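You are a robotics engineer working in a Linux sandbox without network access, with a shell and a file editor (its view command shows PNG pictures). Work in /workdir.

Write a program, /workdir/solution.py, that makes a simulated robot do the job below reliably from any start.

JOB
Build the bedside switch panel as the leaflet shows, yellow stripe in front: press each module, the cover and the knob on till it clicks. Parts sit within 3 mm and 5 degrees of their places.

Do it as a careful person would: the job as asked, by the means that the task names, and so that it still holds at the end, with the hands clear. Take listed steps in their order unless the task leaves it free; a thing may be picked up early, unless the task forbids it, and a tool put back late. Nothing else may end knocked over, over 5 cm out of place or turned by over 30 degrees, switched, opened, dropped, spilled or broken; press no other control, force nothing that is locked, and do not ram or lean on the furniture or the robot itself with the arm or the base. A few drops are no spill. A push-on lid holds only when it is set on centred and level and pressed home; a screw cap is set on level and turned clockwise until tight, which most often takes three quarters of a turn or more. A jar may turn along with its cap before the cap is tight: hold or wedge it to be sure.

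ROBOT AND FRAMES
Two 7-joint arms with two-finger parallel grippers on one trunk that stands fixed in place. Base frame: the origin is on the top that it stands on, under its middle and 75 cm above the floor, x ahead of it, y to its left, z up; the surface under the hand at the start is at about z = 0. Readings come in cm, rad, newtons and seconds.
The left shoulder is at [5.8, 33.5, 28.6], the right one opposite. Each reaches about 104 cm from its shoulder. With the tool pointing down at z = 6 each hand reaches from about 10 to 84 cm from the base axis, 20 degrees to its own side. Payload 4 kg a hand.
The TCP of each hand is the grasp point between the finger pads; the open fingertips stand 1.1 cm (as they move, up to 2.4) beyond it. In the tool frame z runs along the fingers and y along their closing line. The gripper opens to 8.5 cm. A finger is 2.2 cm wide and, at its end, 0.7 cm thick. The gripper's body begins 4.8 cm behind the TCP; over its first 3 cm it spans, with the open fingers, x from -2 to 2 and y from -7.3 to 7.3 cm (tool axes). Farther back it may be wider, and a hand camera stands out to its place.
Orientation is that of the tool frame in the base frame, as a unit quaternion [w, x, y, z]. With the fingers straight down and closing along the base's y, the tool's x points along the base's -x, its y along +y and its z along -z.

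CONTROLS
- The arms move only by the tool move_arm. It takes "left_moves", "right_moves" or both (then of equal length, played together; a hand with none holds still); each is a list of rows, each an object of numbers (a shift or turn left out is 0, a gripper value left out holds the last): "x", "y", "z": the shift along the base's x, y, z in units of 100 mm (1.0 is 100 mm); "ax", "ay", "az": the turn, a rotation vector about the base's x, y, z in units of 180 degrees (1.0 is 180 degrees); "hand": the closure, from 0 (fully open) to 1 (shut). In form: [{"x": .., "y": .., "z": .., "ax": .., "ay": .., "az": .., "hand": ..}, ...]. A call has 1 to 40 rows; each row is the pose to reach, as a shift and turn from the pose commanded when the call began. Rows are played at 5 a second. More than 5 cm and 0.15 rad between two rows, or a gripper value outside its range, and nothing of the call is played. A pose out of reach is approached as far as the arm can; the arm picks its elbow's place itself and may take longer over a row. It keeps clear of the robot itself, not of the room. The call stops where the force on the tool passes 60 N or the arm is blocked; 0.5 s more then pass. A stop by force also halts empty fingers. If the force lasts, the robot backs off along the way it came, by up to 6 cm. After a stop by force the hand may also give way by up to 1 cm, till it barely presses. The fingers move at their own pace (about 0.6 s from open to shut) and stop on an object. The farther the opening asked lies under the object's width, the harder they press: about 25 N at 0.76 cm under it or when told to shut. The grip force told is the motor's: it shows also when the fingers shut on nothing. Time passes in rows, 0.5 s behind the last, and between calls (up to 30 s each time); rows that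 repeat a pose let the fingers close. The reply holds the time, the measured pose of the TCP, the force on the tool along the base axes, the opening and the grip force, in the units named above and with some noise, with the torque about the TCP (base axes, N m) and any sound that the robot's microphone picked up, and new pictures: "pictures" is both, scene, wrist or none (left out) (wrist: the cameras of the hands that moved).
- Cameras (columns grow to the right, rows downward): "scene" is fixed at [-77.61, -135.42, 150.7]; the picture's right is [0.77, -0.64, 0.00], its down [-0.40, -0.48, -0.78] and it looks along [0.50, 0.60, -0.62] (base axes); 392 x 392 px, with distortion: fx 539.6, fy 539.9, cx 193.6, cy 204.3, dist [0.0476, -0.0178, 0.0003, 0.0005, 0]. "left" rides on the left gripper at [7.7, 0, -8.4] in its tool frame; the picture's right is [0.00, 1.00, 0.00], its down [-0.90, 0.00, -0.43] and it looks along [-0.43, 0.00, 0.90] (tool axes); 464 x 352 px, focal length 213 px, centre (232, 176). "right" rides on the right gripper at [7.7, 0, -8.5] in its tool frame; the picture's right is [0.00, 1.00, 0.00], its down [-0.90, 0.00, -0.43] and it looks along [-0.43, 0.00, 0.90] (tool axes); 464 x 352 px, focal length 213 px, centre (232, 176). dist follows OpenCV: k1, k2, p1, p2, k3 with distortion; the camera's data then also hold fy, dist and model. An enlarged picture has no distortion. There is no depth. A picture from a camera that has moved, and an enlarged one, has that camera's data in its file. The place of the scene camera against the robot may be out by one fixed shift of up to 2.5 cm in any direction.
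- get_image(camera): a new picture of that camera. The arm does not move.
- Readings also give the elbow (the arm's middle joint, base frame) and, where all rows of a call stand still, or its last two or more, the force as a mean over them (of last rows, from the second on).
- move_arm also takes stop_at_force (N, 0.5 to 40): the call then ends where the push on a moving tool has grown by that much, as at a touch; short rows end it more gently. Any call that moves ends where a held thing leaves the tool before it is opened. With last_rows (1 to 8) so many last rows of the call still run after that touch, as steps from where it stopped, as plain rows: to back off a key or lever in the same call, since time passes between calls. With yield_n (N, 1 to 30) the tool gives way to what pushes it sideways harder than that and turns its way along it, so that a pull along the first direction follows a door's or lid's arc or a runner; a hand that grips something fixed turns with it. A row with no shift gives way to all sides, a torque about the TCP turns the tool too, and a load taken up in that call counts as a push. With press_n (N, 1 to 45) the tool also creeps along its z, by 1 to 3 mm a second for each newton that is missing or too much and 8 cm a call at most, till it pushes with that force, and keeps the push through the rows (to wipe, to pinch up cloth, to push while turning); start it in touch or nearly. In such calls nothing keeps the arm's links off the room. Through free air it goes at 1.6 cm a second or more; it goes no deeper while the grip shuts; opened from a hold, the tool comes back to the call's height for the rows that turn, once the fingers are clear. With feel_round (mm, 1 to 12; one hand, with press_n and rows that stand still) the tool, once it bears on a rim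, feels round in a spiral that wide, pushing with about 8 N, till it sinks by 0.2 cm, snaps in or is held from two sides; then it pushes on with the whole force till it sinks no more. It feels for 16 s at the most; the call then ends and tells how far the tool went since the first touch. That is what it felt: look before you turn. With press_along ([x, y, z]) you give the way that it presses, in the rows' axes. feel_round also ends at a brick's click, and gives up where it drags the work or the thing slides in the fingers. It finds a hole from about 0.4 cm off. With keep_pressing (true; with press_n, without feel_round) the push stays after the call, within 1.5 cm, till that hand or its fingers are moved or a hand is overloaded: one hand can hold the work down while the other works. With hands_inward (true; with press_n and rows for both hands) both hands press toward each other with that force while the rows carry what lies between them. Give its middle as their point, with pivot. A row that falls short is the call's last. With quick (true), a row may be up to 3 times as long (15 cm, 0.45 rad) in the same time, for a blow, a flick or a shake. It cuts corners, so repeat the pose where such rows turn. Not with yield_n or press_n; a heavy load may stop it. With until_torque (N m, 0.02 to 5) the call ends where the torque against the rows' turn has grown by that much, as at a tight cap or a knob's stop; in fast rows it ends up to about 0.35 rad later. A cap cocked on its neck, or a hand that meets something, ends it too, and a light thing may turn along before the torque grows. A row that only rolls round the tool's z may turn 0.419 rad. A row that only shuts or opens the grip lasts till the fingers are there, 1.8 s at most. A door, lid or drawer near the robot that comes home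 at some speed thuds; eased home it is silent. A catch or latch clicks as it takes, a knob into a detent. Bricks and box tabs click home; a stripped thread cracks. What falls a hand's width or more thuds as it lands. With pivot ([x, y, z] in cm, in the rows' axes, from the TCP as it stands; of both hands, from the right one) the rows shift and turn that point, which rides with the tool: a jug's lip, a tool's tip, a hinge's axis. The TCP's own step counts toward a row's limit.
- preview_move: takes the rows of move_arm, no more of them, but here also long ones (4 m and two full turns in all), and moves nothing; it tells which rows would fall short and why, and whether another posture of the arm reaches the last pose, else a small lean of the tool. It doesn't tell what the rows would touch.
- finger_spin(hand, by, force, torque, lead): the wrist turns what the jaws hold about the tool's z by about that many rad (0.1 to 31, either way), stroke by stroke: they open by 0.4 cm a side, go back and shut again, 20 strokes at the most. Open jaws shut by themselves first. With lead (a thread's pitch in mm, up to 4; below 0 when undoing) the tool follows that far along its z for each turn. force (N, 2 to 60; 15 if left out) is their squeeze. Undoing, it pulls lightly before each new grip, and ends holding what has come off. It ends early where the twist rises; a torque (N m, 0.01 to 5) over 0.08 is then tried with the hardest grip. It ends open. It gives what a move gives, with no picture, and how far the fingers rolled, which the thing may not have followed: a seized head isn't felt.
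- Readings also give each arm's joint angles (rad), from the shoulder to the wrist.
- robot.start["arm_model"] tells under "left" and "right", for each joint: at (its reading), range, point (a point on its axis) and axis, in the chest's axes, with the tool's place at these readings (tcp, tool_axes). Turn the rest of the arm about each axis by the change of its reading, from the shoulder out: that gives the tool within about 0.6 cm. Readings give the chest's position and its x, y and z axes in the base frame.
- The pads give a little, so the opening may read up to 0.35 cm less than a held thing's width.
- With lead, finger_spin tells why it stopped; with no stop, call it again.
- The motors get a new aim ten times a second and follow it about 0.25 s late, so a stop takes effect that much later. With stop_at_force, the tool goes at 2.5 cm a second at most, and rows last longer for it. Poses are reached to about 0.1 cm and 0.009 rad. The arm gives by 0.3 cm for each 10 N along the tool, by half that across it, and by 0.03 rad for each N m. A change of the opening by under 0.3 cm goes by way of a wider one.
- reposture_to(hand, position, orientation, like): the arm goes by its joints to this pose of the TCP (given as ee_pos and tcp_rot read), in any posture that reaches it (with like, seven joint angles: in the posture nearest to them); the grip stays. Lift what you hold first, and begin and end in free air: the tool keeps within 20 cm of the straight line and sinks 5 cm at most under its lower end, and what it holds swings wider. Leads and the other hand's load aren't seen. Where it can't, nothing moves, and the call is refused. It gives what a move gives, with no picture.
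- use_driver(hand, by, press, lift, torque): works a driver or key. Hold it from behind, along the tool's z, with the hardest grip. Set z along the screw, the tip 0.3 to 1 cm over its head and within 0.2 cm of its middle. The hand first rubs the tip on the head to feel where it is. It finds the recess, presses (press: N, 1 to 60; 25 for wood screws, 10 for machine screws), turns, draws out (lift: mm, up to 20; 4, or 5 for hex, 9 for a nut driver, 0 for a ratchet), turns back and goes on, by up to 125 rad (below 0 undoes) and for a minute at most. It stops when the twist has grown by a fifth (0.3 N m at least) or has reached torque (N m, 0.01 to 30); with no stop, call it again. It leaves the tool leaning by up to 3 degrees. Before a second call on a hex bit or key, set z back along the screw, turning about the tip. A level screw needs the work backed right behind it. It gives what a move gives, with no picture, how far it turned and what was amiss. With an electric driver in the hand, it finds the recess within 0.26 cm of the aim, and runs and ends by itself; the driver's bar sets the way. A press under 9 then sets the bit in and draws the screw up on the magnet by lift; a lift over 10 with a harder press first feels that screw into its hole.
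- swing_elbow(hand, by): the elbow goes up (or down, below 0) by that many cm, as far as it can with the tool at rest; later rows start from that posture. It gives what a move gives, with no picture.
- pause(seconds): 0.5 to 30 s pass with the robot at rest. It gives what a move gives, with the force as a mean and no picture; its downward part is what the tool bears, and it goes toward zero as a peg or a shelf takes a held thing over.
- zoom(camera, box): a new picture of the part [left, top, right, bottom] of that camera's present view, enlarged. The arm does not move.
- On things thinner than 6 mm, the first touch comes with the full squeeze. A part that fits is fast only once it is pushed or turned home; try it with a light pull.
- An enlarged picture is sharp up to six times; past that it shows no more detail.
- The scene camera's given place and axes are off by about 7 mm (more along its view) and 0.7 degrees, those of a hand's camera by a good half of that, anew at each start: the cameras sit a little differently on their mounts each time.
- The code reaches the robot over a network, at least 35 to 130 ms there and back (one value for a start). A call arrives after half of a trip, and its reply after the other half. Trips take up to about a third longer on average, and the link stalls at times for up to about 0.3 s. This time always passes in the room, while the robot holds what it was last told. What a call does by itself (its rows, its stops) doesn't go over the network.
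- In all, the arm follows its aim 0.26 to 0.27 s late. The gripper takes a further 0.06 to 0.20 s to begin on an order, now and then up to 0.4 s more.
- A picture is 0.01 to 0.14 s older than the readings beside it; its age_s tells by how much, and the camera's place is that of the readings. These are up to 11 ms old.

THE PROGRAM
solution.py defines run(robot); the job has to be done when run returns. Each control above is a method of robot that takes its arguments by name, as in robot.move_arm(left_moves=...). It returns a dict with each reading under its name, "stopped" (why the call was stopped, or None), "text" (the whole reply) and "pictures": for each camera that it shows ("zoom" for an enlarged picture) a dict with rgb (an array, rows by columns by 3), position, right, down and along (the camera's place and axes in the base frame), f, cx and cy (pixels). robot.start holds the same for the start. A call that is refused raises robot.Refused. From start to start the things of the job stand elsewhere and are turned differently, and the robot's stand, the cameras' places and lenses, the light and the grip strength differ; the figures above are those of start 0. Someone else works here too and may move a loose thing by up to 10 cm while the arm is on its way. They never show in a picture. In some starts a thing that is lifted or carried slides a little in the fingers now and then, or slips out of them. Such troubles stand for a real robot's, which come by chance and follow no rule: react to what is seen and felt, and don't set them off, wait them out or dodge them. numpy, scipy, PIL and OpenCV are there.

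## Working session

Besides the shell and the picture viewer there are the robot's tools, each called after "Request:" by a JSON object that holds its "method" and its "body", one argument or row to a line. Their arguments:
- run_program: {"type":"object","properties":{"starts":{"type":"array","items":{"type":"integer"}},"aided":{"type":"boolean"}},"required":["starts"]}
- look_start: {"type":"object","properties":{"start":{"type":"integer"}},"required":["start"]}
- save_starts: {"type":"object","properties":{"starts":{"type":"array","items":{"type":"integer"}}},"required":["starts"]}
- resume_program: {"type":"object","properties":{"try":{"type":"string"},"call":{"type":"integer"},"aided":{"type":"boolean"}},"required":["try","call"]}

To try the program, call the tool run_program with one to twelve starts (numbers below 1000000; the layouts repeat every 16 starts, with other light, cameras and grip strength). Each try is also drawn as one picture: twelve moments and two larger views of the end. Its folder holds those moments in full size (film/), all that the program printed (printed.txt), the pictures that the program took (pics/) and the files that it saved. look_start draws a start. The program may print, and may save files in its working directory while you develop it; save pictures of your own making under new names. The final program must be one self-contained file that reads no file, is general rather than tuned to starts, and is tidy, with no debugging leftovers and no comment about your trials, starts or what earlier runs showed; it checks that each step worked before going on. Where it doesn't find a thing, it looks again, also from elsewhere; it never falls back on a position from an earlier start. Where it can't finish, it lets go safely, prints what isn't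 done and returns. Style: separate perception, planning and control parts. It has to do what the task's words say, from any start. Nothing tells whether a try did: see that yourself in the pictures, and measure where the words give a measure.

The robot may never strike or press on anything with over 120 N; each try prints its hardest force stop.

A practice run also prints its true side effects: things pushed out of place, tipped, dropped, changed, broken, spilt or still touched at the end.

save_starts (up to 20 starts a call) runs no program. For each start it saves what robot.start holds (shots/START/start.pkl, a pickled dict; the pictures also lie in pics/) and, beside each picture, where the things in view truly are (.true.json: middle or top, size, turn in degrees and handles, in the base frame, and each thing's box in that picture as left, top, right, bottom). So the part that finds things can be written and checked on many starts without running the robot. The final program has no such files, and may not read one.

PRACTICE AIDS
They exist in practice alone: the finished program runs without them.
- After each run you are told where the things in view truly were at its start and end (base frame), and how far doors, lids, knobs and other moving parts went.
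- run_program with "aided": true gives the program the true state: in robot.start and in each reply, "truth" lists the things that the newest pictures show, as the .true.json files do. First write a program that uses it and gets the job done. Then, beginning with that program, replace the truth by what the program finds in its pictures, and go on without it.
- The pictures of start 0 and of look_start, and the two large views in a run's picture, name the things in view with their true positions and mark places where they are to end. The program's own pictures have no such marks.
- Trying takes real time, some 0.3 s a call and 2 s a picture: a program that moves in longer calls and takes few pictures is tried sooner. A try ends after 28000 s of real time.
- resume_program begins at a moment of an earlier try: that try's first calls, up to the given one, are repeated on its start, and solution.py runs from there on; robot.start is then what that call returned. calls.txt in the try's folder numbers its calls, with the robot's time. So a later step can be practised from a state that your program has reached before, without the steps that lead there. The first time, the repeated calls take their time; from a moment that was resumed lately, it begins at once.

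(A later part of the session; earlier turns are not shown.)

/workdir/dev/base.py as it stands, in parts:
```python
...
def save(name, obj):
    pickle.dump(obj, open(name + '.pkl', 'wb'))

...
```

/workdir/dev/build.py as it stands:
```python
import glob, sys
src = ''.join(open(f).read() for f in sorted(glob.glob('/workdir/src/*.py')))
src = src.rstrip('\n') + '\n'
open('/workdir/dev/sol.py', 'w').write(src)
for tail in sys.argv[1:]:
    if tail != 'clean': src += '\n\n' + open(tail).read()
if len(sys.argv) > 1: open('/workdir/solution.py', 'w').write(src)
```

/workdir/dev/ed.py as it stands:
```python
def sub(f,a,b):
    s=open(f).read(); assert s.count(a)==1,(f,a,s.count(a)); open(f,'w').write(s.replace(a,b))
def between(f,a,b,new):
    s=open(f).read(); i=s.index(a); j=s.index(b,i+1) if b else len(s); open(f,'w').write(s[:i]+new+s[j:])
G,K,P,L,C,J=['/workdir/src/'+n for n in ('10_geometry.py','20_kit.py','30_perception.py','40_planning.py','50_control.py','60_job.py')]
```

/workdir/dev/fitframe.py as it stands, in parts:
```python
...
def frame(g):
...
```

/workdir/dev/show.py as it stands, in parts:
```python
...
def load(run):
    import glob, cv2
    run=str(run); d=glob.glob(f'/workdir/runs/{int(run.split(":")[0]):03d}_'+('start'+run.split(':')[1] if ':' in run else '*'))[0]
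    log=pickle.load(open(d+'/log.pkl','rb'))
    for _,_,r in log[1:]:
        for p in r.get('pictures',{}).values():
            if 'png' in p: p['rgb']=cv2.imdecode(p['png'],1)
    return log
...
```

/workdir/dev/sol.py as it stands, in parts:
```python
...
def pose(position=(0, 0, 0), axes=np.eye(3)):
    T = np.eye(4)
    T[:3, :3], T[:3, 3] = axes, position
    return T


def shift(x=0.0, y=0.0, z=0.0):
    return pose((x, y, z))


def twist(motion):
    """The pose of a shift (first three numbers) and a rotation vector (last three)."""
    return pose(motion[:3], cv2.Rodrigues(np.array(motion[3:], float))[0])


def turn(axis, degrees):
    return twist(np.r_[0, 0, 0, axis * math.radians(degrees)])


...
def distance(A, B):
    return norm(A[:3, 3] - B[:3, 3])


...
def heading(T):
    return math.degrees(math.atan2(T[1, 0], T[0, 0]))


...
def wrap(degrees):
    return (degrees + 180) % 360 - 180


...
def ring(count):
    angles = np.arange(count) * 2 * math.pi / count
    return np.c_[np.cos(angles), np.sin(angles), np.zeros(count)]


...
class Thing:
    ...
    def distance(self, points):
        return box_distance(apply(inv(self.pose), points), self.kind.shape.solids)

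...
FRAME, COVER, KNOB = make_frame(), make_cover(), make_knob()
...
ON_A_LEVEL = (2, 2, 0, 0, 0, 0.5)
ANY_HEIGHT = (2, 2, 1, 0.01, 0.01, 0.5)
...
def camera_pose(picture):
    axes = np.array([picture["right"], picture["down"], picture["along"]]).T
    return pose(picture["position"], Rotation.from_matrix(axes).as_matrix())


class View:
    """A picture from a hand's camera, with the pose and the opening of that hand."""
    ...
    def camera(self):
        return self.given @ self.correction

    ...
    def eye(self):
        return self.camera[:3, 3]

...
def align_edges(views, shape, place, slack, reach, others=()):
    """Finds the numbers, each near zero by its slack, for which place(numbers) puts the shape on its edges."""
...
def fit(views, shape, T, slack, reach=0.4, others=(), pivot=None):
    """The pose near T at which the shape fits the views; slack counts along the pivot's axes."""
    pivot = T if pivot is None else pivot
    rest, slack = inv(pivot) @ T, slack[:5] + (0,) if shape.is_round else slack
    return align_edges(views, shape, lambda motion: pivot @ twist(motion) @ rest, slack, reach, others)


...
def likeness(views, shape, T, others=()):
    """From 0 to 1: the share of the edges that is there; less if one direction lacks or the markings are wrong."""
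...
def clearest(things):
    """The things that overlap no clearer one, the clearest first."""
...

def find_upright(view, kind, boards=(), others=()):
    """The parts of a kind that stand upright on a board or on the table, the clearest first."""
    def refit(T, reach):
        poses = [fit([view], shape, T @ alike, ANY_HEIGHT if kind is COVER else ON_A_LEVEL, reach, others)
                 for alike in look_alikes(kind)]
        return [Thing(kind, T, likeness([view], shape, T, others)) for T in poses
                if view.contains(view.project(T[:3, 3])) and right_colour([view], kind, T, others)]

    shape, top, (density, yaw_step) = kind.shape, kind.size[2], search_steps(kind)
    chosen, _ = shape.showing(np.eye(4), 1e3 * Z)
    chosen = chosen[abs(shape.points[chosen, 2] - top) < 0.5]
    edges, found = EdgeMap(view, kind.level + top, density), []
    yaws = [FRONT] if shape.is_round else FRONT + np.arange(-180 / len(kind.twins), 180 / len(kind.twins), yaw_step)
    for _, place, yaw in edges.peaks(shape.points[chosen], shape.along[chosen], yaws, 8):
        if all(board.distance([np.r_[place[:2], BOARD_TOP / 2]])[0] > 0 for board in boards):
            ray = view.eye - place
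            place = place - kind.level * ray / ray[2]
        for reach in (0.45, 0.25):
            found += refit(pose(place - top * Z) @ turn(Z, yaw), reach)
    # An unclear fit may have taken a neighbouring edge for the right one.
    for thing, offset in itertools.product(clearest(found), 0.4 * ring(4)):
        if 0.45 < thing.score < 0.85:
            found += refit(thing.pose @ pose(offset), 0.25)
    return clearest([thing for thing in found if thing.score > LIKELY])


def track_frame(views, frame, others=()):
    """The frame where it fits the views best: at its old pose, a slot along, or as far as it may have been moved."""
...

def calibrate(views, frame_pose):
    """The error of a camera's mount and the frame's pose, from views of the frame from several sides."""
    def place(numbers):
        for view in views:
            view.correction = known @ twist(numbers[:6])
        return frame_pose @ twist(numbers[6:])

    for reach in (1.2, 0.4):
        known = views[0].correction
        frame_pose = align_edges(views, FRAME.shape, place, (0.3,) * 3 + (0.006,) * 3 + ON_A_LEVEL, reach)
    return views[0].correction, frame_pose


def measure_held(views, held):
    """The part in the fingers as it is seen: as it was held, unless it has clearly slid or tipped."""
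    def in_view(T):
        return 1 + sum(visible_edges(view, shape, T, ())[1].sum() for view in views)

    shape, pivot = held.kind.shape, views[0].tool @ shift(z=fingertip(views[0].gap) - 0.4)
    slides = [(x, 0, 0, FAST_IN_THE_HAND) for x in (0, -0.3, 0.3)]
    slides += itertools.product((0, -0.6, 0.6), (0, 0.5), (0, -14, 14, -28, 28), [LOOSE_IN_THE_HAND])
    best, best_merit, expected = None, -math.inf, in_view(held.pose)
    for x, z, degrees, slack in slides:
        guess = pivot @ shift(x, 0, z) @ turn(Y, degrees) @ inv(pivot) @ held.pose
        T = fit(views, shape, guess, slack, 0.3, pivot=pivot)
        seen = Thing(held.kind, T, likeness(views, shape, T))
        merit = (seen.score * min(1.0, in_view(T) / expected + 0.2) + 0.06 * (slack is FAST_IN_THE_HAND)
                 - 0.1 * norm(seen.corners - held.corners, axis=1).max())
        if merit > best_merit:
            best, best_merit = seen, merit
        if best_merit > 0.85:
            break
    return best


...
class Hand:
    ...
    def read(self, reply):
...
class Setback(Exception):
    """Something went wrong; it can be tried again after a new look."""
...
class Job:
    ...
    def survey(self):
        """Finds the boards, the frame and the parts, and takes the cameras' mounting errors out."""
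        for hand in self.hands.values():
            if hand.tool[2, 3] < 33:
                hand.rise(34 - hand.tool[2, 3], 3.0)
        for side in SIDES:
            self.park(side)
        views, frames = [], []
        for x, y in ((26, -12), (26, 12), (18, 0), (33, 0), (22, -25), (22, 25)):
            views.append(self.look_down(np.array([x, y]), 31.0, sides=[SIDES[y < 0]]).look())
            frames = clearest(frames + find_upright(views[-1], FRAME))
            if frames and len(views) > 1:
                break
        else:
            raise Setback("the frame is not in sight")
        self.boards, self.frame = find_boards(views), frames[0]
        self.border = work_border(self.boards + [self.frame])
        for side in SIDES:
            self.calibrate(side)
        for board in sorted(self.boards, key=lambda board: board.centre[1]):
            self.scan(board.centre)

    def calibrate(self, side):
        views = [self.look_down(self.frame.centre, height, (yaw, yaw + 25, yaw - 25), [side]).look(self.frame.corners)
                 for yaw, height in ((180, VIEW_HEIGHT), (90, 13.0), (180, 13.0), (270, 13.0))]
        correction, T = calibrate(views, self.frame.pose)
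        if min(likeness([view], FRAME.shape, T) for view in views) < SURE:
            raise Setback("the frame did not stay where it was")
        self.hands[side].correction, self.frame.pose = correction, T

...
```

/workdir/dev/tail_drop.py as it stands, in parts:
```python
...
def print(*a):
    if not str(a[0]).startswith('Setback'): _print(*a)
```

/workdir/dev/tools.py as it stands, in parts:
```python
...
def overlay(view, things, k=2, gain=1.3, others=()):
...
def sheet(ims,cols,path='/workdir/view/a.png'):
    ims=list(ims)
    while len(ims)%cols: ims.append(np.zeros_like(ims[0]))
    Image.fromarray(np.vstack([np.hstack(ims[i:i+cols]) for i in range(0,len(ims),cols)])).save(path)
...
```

View /tmp/c9011.png

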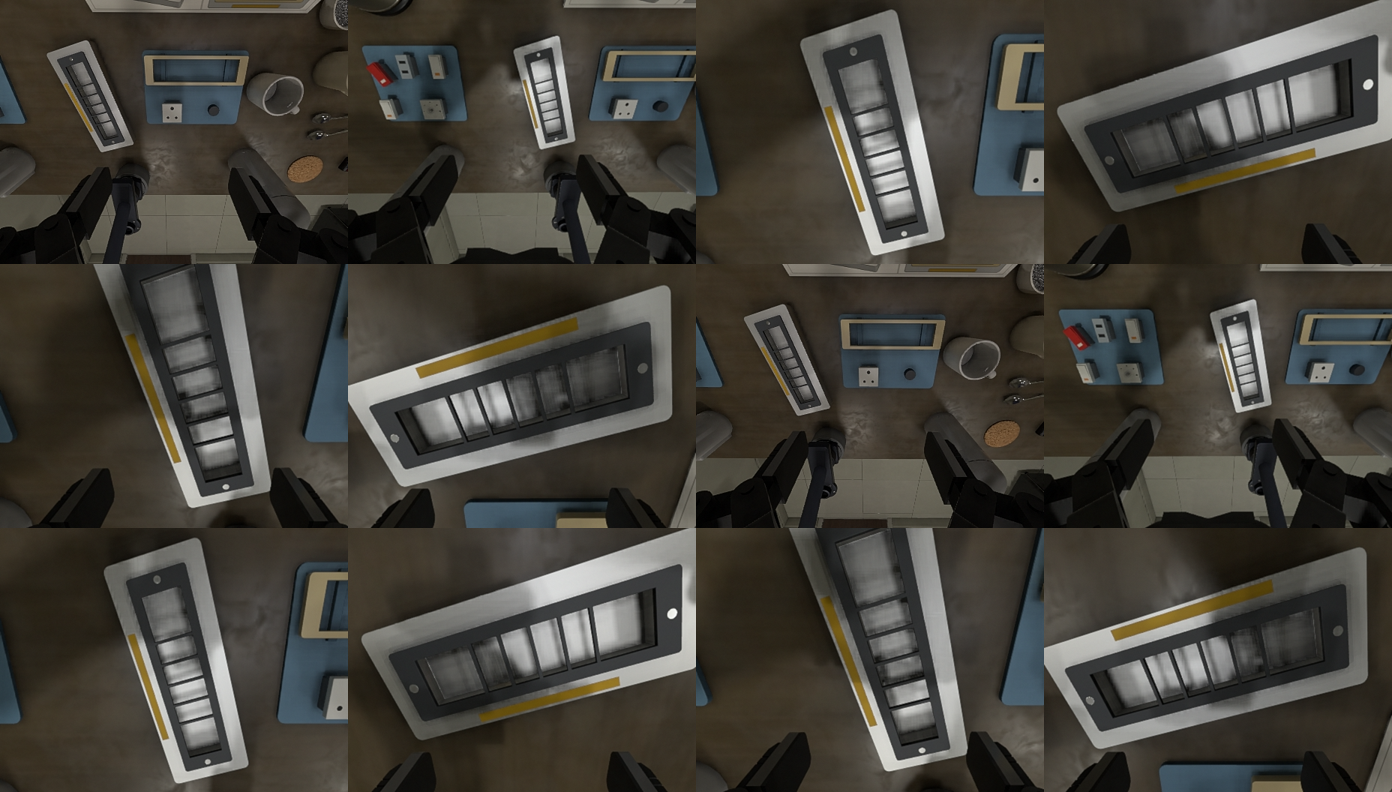

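```bash
cd /workdir/dev; export OMP_NUM_THREADS=1; cat > fv.py <<'EOF'
from tools import *
import glob, json
MOUNT=camera_pose(dict(position=[7.7,0,-8.4],right=[0,1,0],down=[-.9,0,-.43],along=[-.43,0,.9]))
def fviews(d,first=0,last=99):
    out=[]
    for f in sorted(glob.glob(d+'/pics/*zoom.png'))[first:last]:
        p=json.load(open(f[:-3]+'json')); p['rgb']=np.array(Image.open(f).convert('RGB'))
        v=View(p,camera_pose(p)@inv(MOUNT),8.5,np.eye(4)); v.rgb=p['rgb']; v.name=f[-12:-9]; out.append(v)
    return out
def show_corr(C): return f'{C[:3,3]} {np.degrees(Rotation.from_matrix(C[:3,:3]).as_rotvec())}'
def show_T(T): return f'{T[:3,3]} {heading(T):.1f}'
EOF
cat > t_c1.py <<'EOF'
from fv import *
V=fviews('/workdir/runs/026_start9011')
for k in range(0,24,6):
    fr=[]
    for v in V[k:k+2]:
        f=find_upright(v,FRAME); print('  ',v.name,[(show_T(t.pose),round(t.score,2)) for t in f]); fr=clearest(fr+f)
    C,T=calibrate(V[k+2:k+6],fr[0].pose)
    print(show_corr(C),'|',show_T(T),[round(likeness([v],FRAME.shape,T),2) for v in V[k+2:k+6]])
    if k==0: sheet([overlay(v,[Thing(FRAME,T)],1) for v in V[2:6]],2)
    for v in V[k+2:k+6]: v.correction=np.eye(4)
    C,T=calibrate(V[k+2:k+6],shift(23.7,5.6)@turn(Z,-164))
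    print('from truth',show_corr(C),'|',show_T(T),[round(likeness([v],FRAME.shape,T),2) for v in V[k+2:k+6]])
EOF
python3 t_c1.py
```

```text
   011 [('[23.53  6.23  0.  ] -164.6', np.float64(0.73))]
   015 [('[24.63  6.23  0.  ] -164.3', np.float64(0.93))]
[-0.31  0.38  0.56] [ 0.02  0.26 -0.04] | [24.15  6.39  0.  ] -164.2 [np.float64(0.99), np.float64(0.2), np.float64(0.95), np.float64(0.31)]
from truth [0.33 0.7  0.72] [ 0.03  0.28 -0.09] | [23.8   5.75  0.  ] -164.1 [np.float64(0.99), np.float64(0.95), np.float64(0.95), np.float64(0.97)]
   032 [('[23.55  6.21  0.  ] -164.6', np.float64(0.73))]
   036 [('[24.63  6.2   0.  ] -164.4', np.float64(0.93))]
[-0.31  0.41  0.58] [ 0.08  0.29 -0.05] | [24.14  6.37  0.  ] -164.1 [np.float64(0.99), np.float64(0.2), np.float64(0.96), np.float64(0.31)]
from truth [0.32 0.74 0.74] [ 0.09  0.29 -0.06] | [23.79  5.74  0.  ] -164.1 [np.float64(0.99), np.float64(0.96), np.float64(0.96), np.float64(0.98)]
   052 [('[23.55  6.21  0.  ] -164.6', np.float64(0.73))]
   056 [('[24.64  6.22  0.  ] -164.3', np.float64(0.93))]
[-0.36  0.39  0.58] [0.03 0.33 0.19] | [24.16  6.39  0.  ] -164.3 [np.float64(0.99), np.float64(0.2), np.float64(0.95), np.float64(0.27)]
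from truth [0.29 0.7  0.73] [0.01 0.32 0.2 ] | [23.79  5.75  0.  ] -164.4 [np.float64(0.99), np.float64(0.94), np.float64(0.95), np.float64(0.97)]
   073 [('[23.55  6.23  0.  ] -164.7', np.float64(0.73))]
   077 [('[24.63  6.23  0.  ] -164.3', np.float64(0.93))]
[-0.36  0.4   0.58] [ 0.06  0.43 -0.38] | [24.16  6.39  0.  ] -163.8 [np.float64(0.99), np.float64(0.2), np.float64(0.95), np.float64(0.28)]
from truth [0.29 0.71 0.73] [0.02 0.34 0.02] | [23.79  5.75  0.  ] -164.2 [np.float64(0.99), np.float64(0.96), np.float64(0.96), np.float64(0.97)]
```

View /workdir/view/a.png

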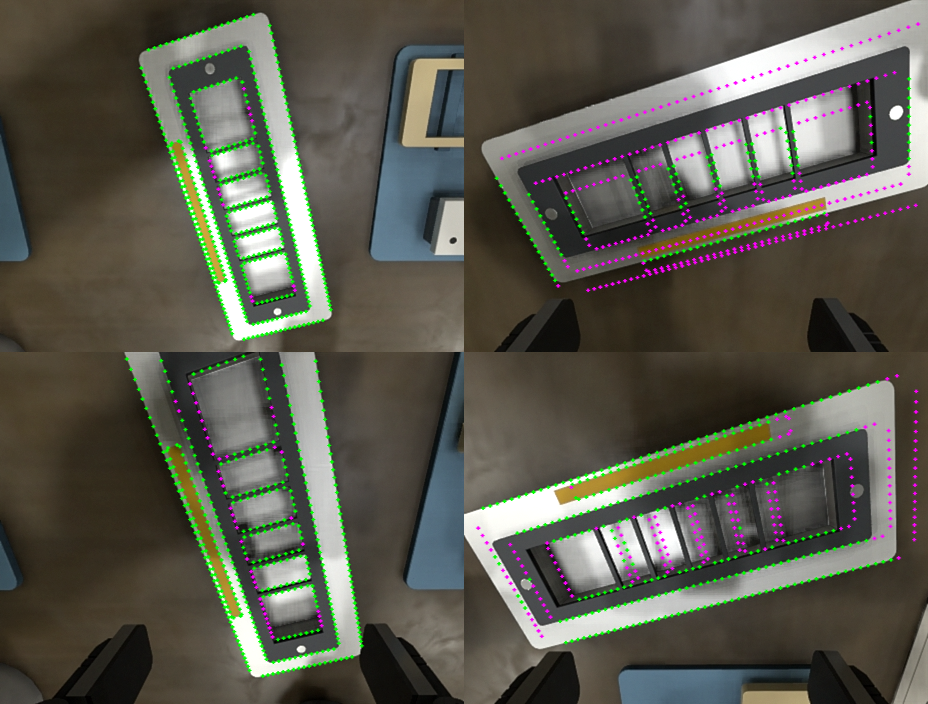

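```bash
cd /workdir/dev; export OMP_NUM_THREADS=1; cat > e5.py <<'EOF'
from ed import *
between(P, "def calibrate(views, frame_pose):", "def measure_held", '''def calibrate(views, frame):
    """The error of a camera's mount and the frame's pose, from views of the frame from several sides."""
    def place(numbers):
        for view in views:
            view.correction = known @ twist(numbers[:6])
        return frame_pose @ twist(numbers[6:])

    # A first guess: each view by itself shows the frame shifted by the camera's error across its line of sight.
    places = [track_frame([view], frame).pose for view in views]
    effects = np.vstack([np.c_[np.eye(2), -view.camera[:2, :2]] for view in views])
    x, y, right, down = np.linalg.lstsq(effects, np.concatenate([T[:2, 3] for T in places]), rcond=None)[0]
    known, frame_pose = views[0].correction @ shift(right, down), pose((x, y, 0), places[0][:3, :3])
    for reach in (1.2, 0.4):
        frame_pose = align_edges(views, FRAME.shape, place, (0.3,) * 3 + (0.006,) * 3 + ON_A_LEVEL, reach)
        known = views[0].correction
    return known, frame_pose


''')
sub(J, "correction, T = calibrate(views, self.frame.pose)", "correction, T = calibrate(views, self.frame)")
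sub(J, 'raise Setback("the frame did not stay where it was")', 'raise Setback("the views of the frame do not agree")')
EOF
python3 e5.py; python3 build.py; cat > t_c2.py <<'EOF'
from fv import *
def old(views, frame_pose):
    def place(numbers):
        for view in views: view.correction = known @ twist(numbers[:6])
        return frame_pose @ twist(numbers[6:])
    for reach in (1.2, 0.4):
        known = views[0].correction
        frame_pose = align_edges(views, FRAME.shape, place, (0.3,) * 3 + (0.006,) * 3 + ON_A_LEVEL, reach)
    return views[0].correction, frame_pose
def reset(V,E=np.eye(4)):
    for v in V: v.correction=E
part,sig=int(sys.argv[1]),float(sys.argv[2]); rng=np.random.default_rng(part); n=0; bad={'old':0,'new':0}; cpu=0
for d in sorted(glob.glob('/workdir/runs/02[456]_start*'))[part::2]:
    V=fviews(d,0,6); f=clearest(find_upright(V[0],FRAME)+find_upright(V[1],FRAME))
    C0,T0=calibrate(V[2:],f[0]); s0=min(likeness([v],FRAME.shape,T0) for v in V[2:])
    if s0<.85: print(d[-9:],'BASE',round(s0,2),show_corr(C0)); continue
    for k in range(2):
        E=C0@twist(np.r_[rng.normal(0,sig,3)*(1,1,1.3),rng.normal(0,.008,3)]); reset(V[1:],E); n+=1
        f=find_upright(V[1],FRAME)
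        if not f: print(d[-9:],'frame not found',show_corr(inv(C0)@E)); f=[Thing(FRAME,T0)]
        res={}
        for name in ('old','new'):
            reset(V[1:],E); t=time.process_time(); C,T=old(V[2:],f[0].pose) if name=='old' else calibrate(V[2:],f[0]); cpu=max(cpu,time.process_time()-t)
            s=min(likeness([v],FRAME.shape,T) for v in V[2:]); res[name]=(round(float(s),2),round(float(distance(C,C0)),2),round(float(distance(T,T0)),2)); bad[name]+=s<.85 or distance(T,T0)>.1
        if res['new'][0]<.85 or res['new'][2]>.1: print(d[-9:],show_corr(inv(C0)@E),res,flush=True)
print('n',n,bad,'max cpu',round(cpu,1))
EOF
(timeout 570 python3 t_c2.py 0 0.55 > /tmp/c0.txt 2>&1 &); timeout 570 python3 t_c2.py 1 0.55 > /tmp/c1.txt 2>&1; sleep 20; cat /tmp/c0.txt /tmp/c1.txt
```

```text
start7010 [-1.28 -0.12 -0.89] [-0.34 -0.25 -0.14] {'old': (0.13, 1.08, 1.07), 'new': (0.14, 1.43, 1.42)}
start7012 [ 0.5   0.05 -0.53] [-0.42 -0.21  0.1 ] {'old': (0.93, 0.0, 0.0), 'new': (0.16, 1.17, 1.63)}
start7020 [ 0.55 -0.34  1.3 ] [-0.61 -0.3   0.43] {'old': (0.97, 0.0, 0.0), 'new': (0.14, 0.77, 0.76)}
start7022 [-0.16  0.87 -0.31] [-0.34  0.11  0.47] {'old': (0.15, 1.03, 1.03), 'new': (0.08, 1.23, 1.22)}
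start9011 BASE 0.2 [-0.31  0.38  0.56] [ 0.02  0.26 -0.04]
start9016 [ 0.18 -0.2  -1.36] [-0.05 -0.37  0.5 ] {'old': (0.6, 0.02, 2.24), 'new': (0.14, 1.71, 2.25)}
start9016 [-0.16  0.05 -0.61] [-0.23 -0.01 -0.68] {'old': (0.95, 0.0, 0.0), 'new': (0.2, 0.8, 1.09)}
start9018 [ 0.17 -0.06 -0.85] [-1.1   0.24 -0.14] {'old': (0.94, 0.0, 0.0), 'new': (0.05, 1.59, 1.59)}
start9018 [-0.29 -0.13  1.3 ] [-0.02  0.04 -0.68] {'old': (0.51, 0.01, 2.25), 'new': (0.2, 1.88, 0.58)}
start9020 [0.91 0.5  0.76] [0.02 0.42 0.17] {'old': (0.09, 1.09, 1.1), 'new': (0.13, 1.95, 1.96)}
start7013 [-1.49 -1.04 -0.12] [-0.19  0.1   0.1 ] {'old': (0.06, 2.1, 2.05), 'new': (0.2, 0.82, 1.12)}
start7021 BASE 0.14 [-0.95 -1.14  0.37] [-0.08 -0.03 -0.15]
start8004 [ 0.49  0.37 -0.46] [-0.    0.2   0.21] {'old': (0.16, 1.0, 1.0), 'new': (0.12, 1.31, 1.3)}
start8015 [ 0.84 -0.84 -1.76] [ 0.28  1.17 -0.46] {'old': (0.15, 1.86, 1.6), 'new': (0.15, 1.86, 1.6)}
start9013 [ 0.   -0.62 -0.78] [ 0.67 -0.02 -0.02] {'old': (0.21, 0.82, 1.15), 'new': (0.09, 1.47, 1.46)}
start9017 BASE 0.2 [ 0.51 -0.38  1.17] [-0.02 -0.06  0.32]
start9023 frame not found [-0.65  0.09 -1.53] [-0.    0.41 -0.11]
start9028 [-0.92  0.46 -0.41] [-0.54  0.29  0.6 ] {'old': (0.14, 0.76, 2.72), 'new': (0.22, 0.02, 1.11)}
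n 32 {'old': np.int64(12), 'new': np.int64(5)} max cpu 7.4
```

```bash
cd /workdir/dev; export OMP_NUM_THREADS=1; cat > t_c3.py <<'EOF'
from fv import *
for d in ('026_start9011','025_start7021','026_start9017'):
    V=fviews('/workdir/runs/'+d,0,6); f=clearest(find_upright(V[0],FRAME)+find_upright(V[1],FRAME))[0]; print(d,show_T(f.pose))
    for v in V[2:]:
        t=time.process_time(); a=track_frame([v],f); t1=time.process_time(); b=find_upright(v,FRAME); t2=time.process_time()
        best=max(((likeness([v],FRAME.shape,T),T) for T in (fit([v],FRAME.shape,f.pose@pose(o),(2,2,1,0.01,0.01,0.5),0.6) for o in [np.zeros(3),*ring(6)*1.0])),key=lambda x:x[0])
        print('  track',show_T(a.pose),round(a.score,2),f'{t1-t:.1f}s','| find',[(show_T(x.pose),round(float(x.score),2)) for x in b],f'{t2-t1:.1f}s','| multi',show_T(best[1]),round(best[0],2),f'{time.process_time()-t2:.1f}s')
EOF
python3 t_c3.py
```

```text
026_start9011 [24.63  6.23  0.  ] -164.3
  track [24.64  6.23  0.  ] -164.3 0.77 0.1s | find [('[24.64  6.23  0.  ] -164.3', 0.77)] 1.6s | multi [24.73  6.23  0.35] -164.3 0.98 0.2s
  track [24.5   6.13  0.  ] -164.2 0.14 1.5s | find [] 1.4s | multi [24.2   4.8   0.37] -164.4 0.96 0.2s
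  track [24.6   6.23  0.  ] -164.2 0.55 1.9s | find [('[24.43  6.18  0.  ] -164.2', 0.57)] 1.3s | multi [24.73  6.18  0.34] -164.3 0.95 0.2s
  track [24.58  6.16  0.  ] -162.4 0.09 1.2s | find [] 1.2s | multi [25.05  7.15  0.35] -164.3 0.43 0.2s
025_start7021 [20.47 -1.36  0.  ] -88.0
  track [20.89 -3.64  0.  ] -88.6 0.2 1.7s | find [] 1.6s | multi [20.12 -1.39  0.8 ] -88.5 0.97 0.2s
  track [20.21  1.07  0.  ] -88.6 0.2 1.6s | find [] 1.5s | multi [20.06 -1.5   0.83] -88.6 0.97 0.2s
  track [20.73 -1.35  0.  ] -88.6 0.2 1.6s | find [] 1.2s | multi [20.12 -1.37  0.82] -88.5 0.96 0.2s
  track [20.63 -1.33  0.  ] -87.5 0.15 1.4s | find [] 1.2s | multi [20.04 -1.28  0.81] -88.5 0.94 0.2s
026_start9017 [27.12  4.1   0.  ] 9.8
  track [27.08  3.93  0.  ] 10.4 0.47 1.3s | find [] 1.2s | multi [26.66  3.95  1.22] 10.6 0.99 0.2s
  track [27.22  4.23  0.  ] 10.4 0.31 1.2s | find [] 1.1s | multi [26.83  4.18  1.21] 10.5 0.96 0.2s
  track [26.93  3.96  0.  ] 8.2 0.21 1.2s | find [] 1.2s | multi [26.64  3.95  1.22] 10.5 0.96 0.2s
  track [24.7   3.81  0.  ] 10.5 0.2 1.3s | find [] 1.1s | multi [26.88  3.76  1.22] 10.5 0.97 0.2s
```

```bash
cd /workdir/dev; export OMP_NUM_THREADS=1; cat > e6.py <<'EOF'
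from ed import *
between(P, "def calibrate(views, frame):", "def measure_held", '''def sight_frame(view, near):
    """Where the frame seems to be, at any height, to a camera whose mount is out."""
    seen = []
    for offset in sorted(itertools.product(range(-2, 3), range(-2, 3), range(-1, 2)), key=norm):
        T = fit([view], FRAME.shape, near @ pose(offset), ANY_HEIGHT, 0.7)
        seen.append(Thing(FRAME, T, likeness([view], FRAME.shape, T)))
        if seen[-1].score > 0.85:
            break
    return max(seen, key=lambda frame: frame.score).pose


def calibrate(views, frame_pose):
    """The error of a camera's mount and the frame's pose, from views of the frame from several sides."""
    def place(numbers):
        for view in views:
            view.correction = known @ twist(numbers[:6])
        return frame_pose @ twist(numbers[6:])

    # A first guess: each view by itself shows the frame shifted against the camera's own shift.
    first = sight_frame(views[0], frame_pose)
    places = np.concatenate([sight_frame(view, first)[:3, 3] for view in views])
    effects = np.vstack([np.c_[X, Y, -view.camera[:3, :3]] for view in views])
    x, y, *error = np.linalg.lstsq(effects, places, rcond=None)[0]
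    known, frame_pose = views[0].correction @ pose(error), shift(x, y) @ turn(Z, heading(first))
    for reach in (0.8, 0.4):
        frame_pose = align_edges(views, FRAME.shape, place, (0.3,) * 3 + (0.006,) * 3 + ON_A_LEVEL, reach)
        known = views[0].correction
    return known, frame_pose


''')
sub(J, "correction, T = calibrate(views, self.frame)", "correction, T = calibrate(views, self.frame.pose)")
sub(P, """def find_upright(view, kind, boards=(), others=()):""", """def find_upright(view, kind, boards=(), others=(), slack=ON_A_LEVEL):""")
sub(P, "ANY_HEIGHT if kind is COVER else ON_A_LEVEL, reach, others)", "ANY_HEIGHT if kind is COVER else slack, reach, others)")
sub(J, "find_upright(views[-1], FRAME))", "find_upright(views[-1], FRAME, slack=ANY_HEIGHT))")
EOF
python3 e6.py; python3 build.py; python3 - <<'EOF'
s=open('t_c2.py').read()
s=s.replace("f=clearest(find_upright(V[0],FRAME)+find_upright(V[1],FRAME))\n","f=find_upright(V[1],FRAME,slack=ANY_HEIGHT) or find_upright(V[0],FRAME,slack=ANY_HEIGHT)\n")
s=s.replace("calibrate(V[2:],f[0]);","calibrate(V[2:],f[0].pose);").replace("else calibrate(V[2:],f[0])","else calibrate(V[2:],f[0].pose)")
s=s.replace("        f=find_upright(V[1],FRAME)\n","        f=find_upright(V[1],FRAME,slack=ANY_HEIGHT)\n")
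s=s.replace("old(V[2:],f[0].pose)","old(V[2:],shift(*f[0].pose[:2,3])@turn(Z,heading(f[0].pose)))")
s=s.replace("    if s0<.85:","    base.append(C0[:3,3])\n    if s0<.85:").replace("cpu=0\n","cpu=0; base=[]\n")
s+="print('real errors sd',np.std(base,0),'max',np.abs(base).max(0))\n"
open('t_c2.py','w').write(s)
EOF
grep -n "calibrate(" t_c2.py | cut -c1-200; (timeout 560 python3 t_c2.py 0 0.6 > /tmp/c0.txt 2>&1 &); timeout 560 python3 t_c2.py 1 0.6 > /tmp/c1.txt 2>&1; sleep 15; cat /tmp/c0.txt /tmp/c1.txt
```

```text
15:    C0,T0=calibrate(V[2:],f[0].pose); s0=min(likeness([v],FRAME.shape,T0) for v in V[2:])
24:            reset(V[1:],E); t=time.process_time(); C,T=old(V[2:],shift(*f[0].pose[:2,3])@turn(Z,heading(f[0].pose))) if name=='old' else calibrate(V[2:],f[0].pose); cpu=max(cpu,time.process_time()-
n 36 {'old': np.int64(17), 'new': np.int64(0)} max cpu 1.9
real errors sd [0.26 0.32 0.5 ] max [0.56 0.7  0.9 ]
start8012 [ 0.91 -0.91 -1.92] [ 0.28  1.17 -0.46] {'old': (0.03, 2.34, 2.34), 'new': (0.18, 1.18, 1.62)}
n 36 {'old': np.int64(12), 'new': np.int64(1)} max cpu 3.3
real errors sd [0.18 0.2  0.6 ] max [0.37 0.72 1.22]
```

```bash
cd /workdir/dev; export OMP_NUM_THREADS=1; cat > t_c4.py <<'EOF'
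from fv import *
def reset(V,E=np.eye(4)):
    for v in V: v.correction=E
part=int(sys.argv[1]); rng=np.random.default_rng(10+part); n=bad=lost=0; agree=[]
for d in sorted(glob.glob('/workdir/runs/02[456]_start*'))[part::2]:
    if '9011' in d: continue
    V=fviews(d,0,10); f=clearest(find_upright(V[0],FRAME,slack=ANY_HEIGHT)+find_upright(V[1],FRAME,slack=ANY_HEIGHT))
    CL,TL=calibrate(V[2:6],f[0].pose); C0,T0=calibrate(V[6:],TL); s0=min(likeness([v],FRAME.shape,T0) for v in V[6:]); agree.append(distance(TL,T0))
    if s0<.85: print(d[-9:],'BASE',round(s0,2),show_corr(C0)); continue
    for k in range(3):
        e=np.r_[rng.normal(0,.45,2),rng.choice((-1,1))*rng.uniform(1.0,1.9),rng.normal(0,.008,3)]; E=C0@twist(e); reset(V[6:],E); n+=1
        C,T=calibrate(V[6:],TL); s=min(likeness([v],FRAME.shape,T) for v in V[6:])
        if s<.85 or distance(T,T0)>.1: bad+=1; print(d[-9:],e[:3],round(s,2),round(distance(T,T0),2),flush=True)
    reset(V[:1],E); g=find_upright(V[0],FRAME,slack=ANY_HEIGHT)
    if not g or norm((g[0].pose-T0)[:2,3])>2.6 or abs(wrap(heading(g[0].pose)-heading(T0)))>5: lost+=1; print(d[-9:],'survey',e[:3],[(show_T(x.pose),round(float(x.score),2)) for x in g],show_T(T0))
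print('n',n,'bad',bad,'survey misses',lost,'left/right agree max',round(max(agree),2))
EOF
(timeout 560 python3 t_c4.py 0 > /tmp/c0.txt 2>&1 &); timeout 560 python3 t_c4.py 1 > /tmp/c1.txt 2>&1; sleep 15; cat /tmp/c0.txt /tmp/c1.txt; python3 - <<'EOF'
import glob
from PIL import Image
fs=sorted(glob.glob('/workdir/runs/026_start9019/pics/*zoom.png'))
fs=fs[:1]+fs[-11:]
w,h=348,264
o=Image.new('RGB',(4*w,3*h))
for i,f in enumerate(fs): o.paste(Image.open(f).convert('RGB').resize((w,h)),((i%4)*w,(i//4)*h))
o.save('/tmp/k9019.png')
EOF
```

```text
n 51 bad 0 survey misses 0 left/right agree max 0.06
start9028 survey [ 0.57 -1.25  1.4 ] [] [20.61 -5.84  0.  ] -90.9
n 54 bad 0 survey misses 1 left/right agree max 0.06
```

View /tmp/k9019.png

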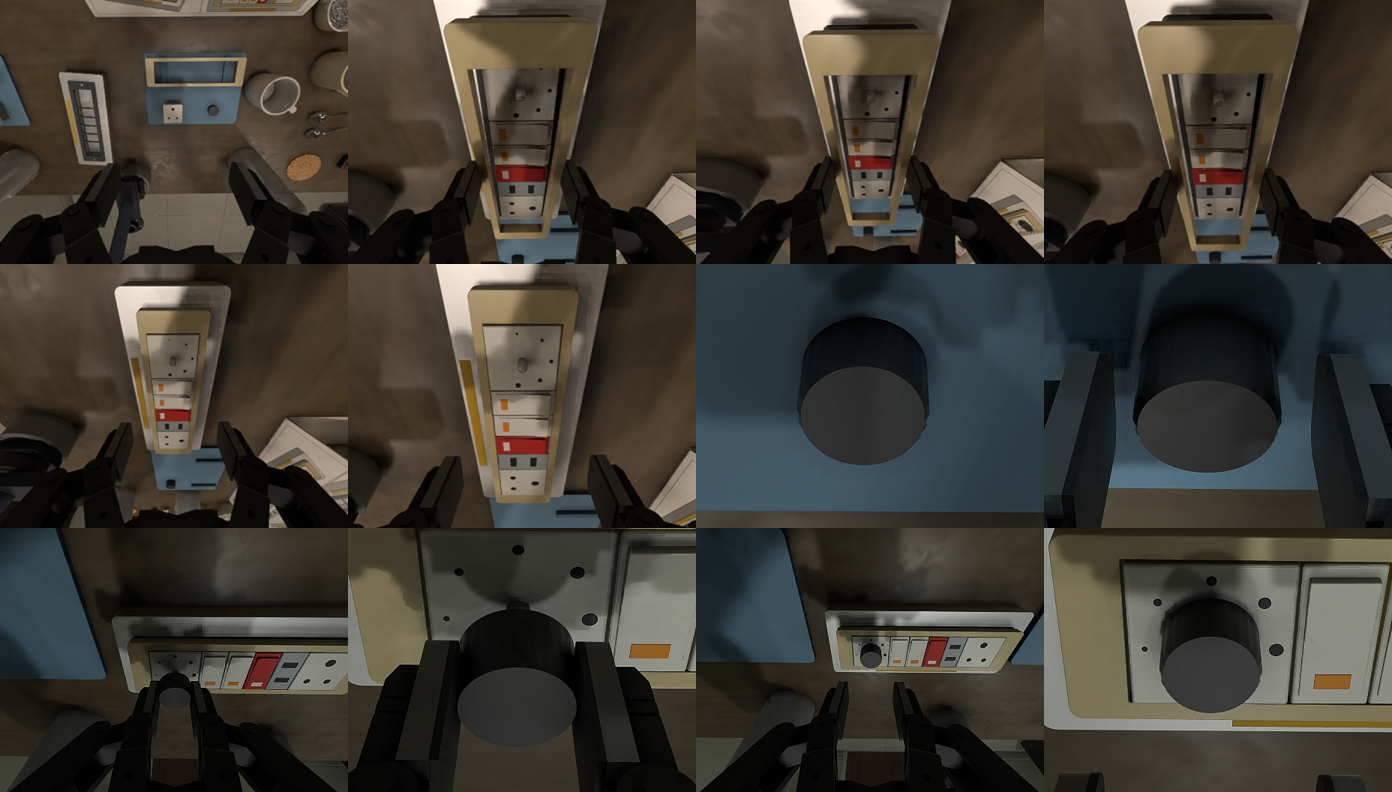

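```bash
cd /workdir/dev; export OMP_NUM_THREADS=1; python3 build.py clean; wc -l ../solution.py; awk 'length>120' ../solution.py | wc -l; python3 -m pyflakes ../solution.py 2>&1 | head; grep -n -i -E "start [0-9]|trial|debug|earlier run|TODO|open\(|truth|pickle|imwrite" ../solution.py; ls /workdir /workdir/dev
```

```text
1839 ../solution.py
0
python3.13: No module named pyflakes
539:    def misses(trial):
540:        T = place(trial)
/workdir:
dev
pics
runs
shots
solution.py
solution_024.py
src
src_017
src_021
src_023
start0
view

/workdir/dev:
base.py
base_up.txt
build.py
chk.py
cmp_h.py
corr_12_6.pkl
drops.py
e2.py
e3.py
e4.py
e5.py
e6.py
ed.py
eng.py
fitall.py
fitdims.py
fitframe.py
fitmods.py
fv.py
h1.pkl
h2.pkl
kin.py
mk_held.py
mk_set.py
mont.py
mount0L.pkl
mount0Lb.pkl
new_up.txt
nt.sh
o1.txt
o2.txt
offline.py
p.out
qs.py
rect.py
replay.py
show.py
sm.sh
sol.py
sol_old.py
states
stats.py
t2.py
t3.py
t_arr.py
t_bias.py
t_c1.py
t_c2.py
t_c3.py
t_c4.py
t_close.py
t_cov.py
t_dbg.py
t_fall.py
t_find.py
t_held.py
t_held2.py
t_ins.py
t_knob.py
t_plan.py
t_reach.py
t_reg.py
t_shal.py
t_slide.py
tail_drop.py
tail_map.py
tail_rec.py
tail_resume.py
tail_where.py
tools.py
v.py
wrap_edit.py
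```

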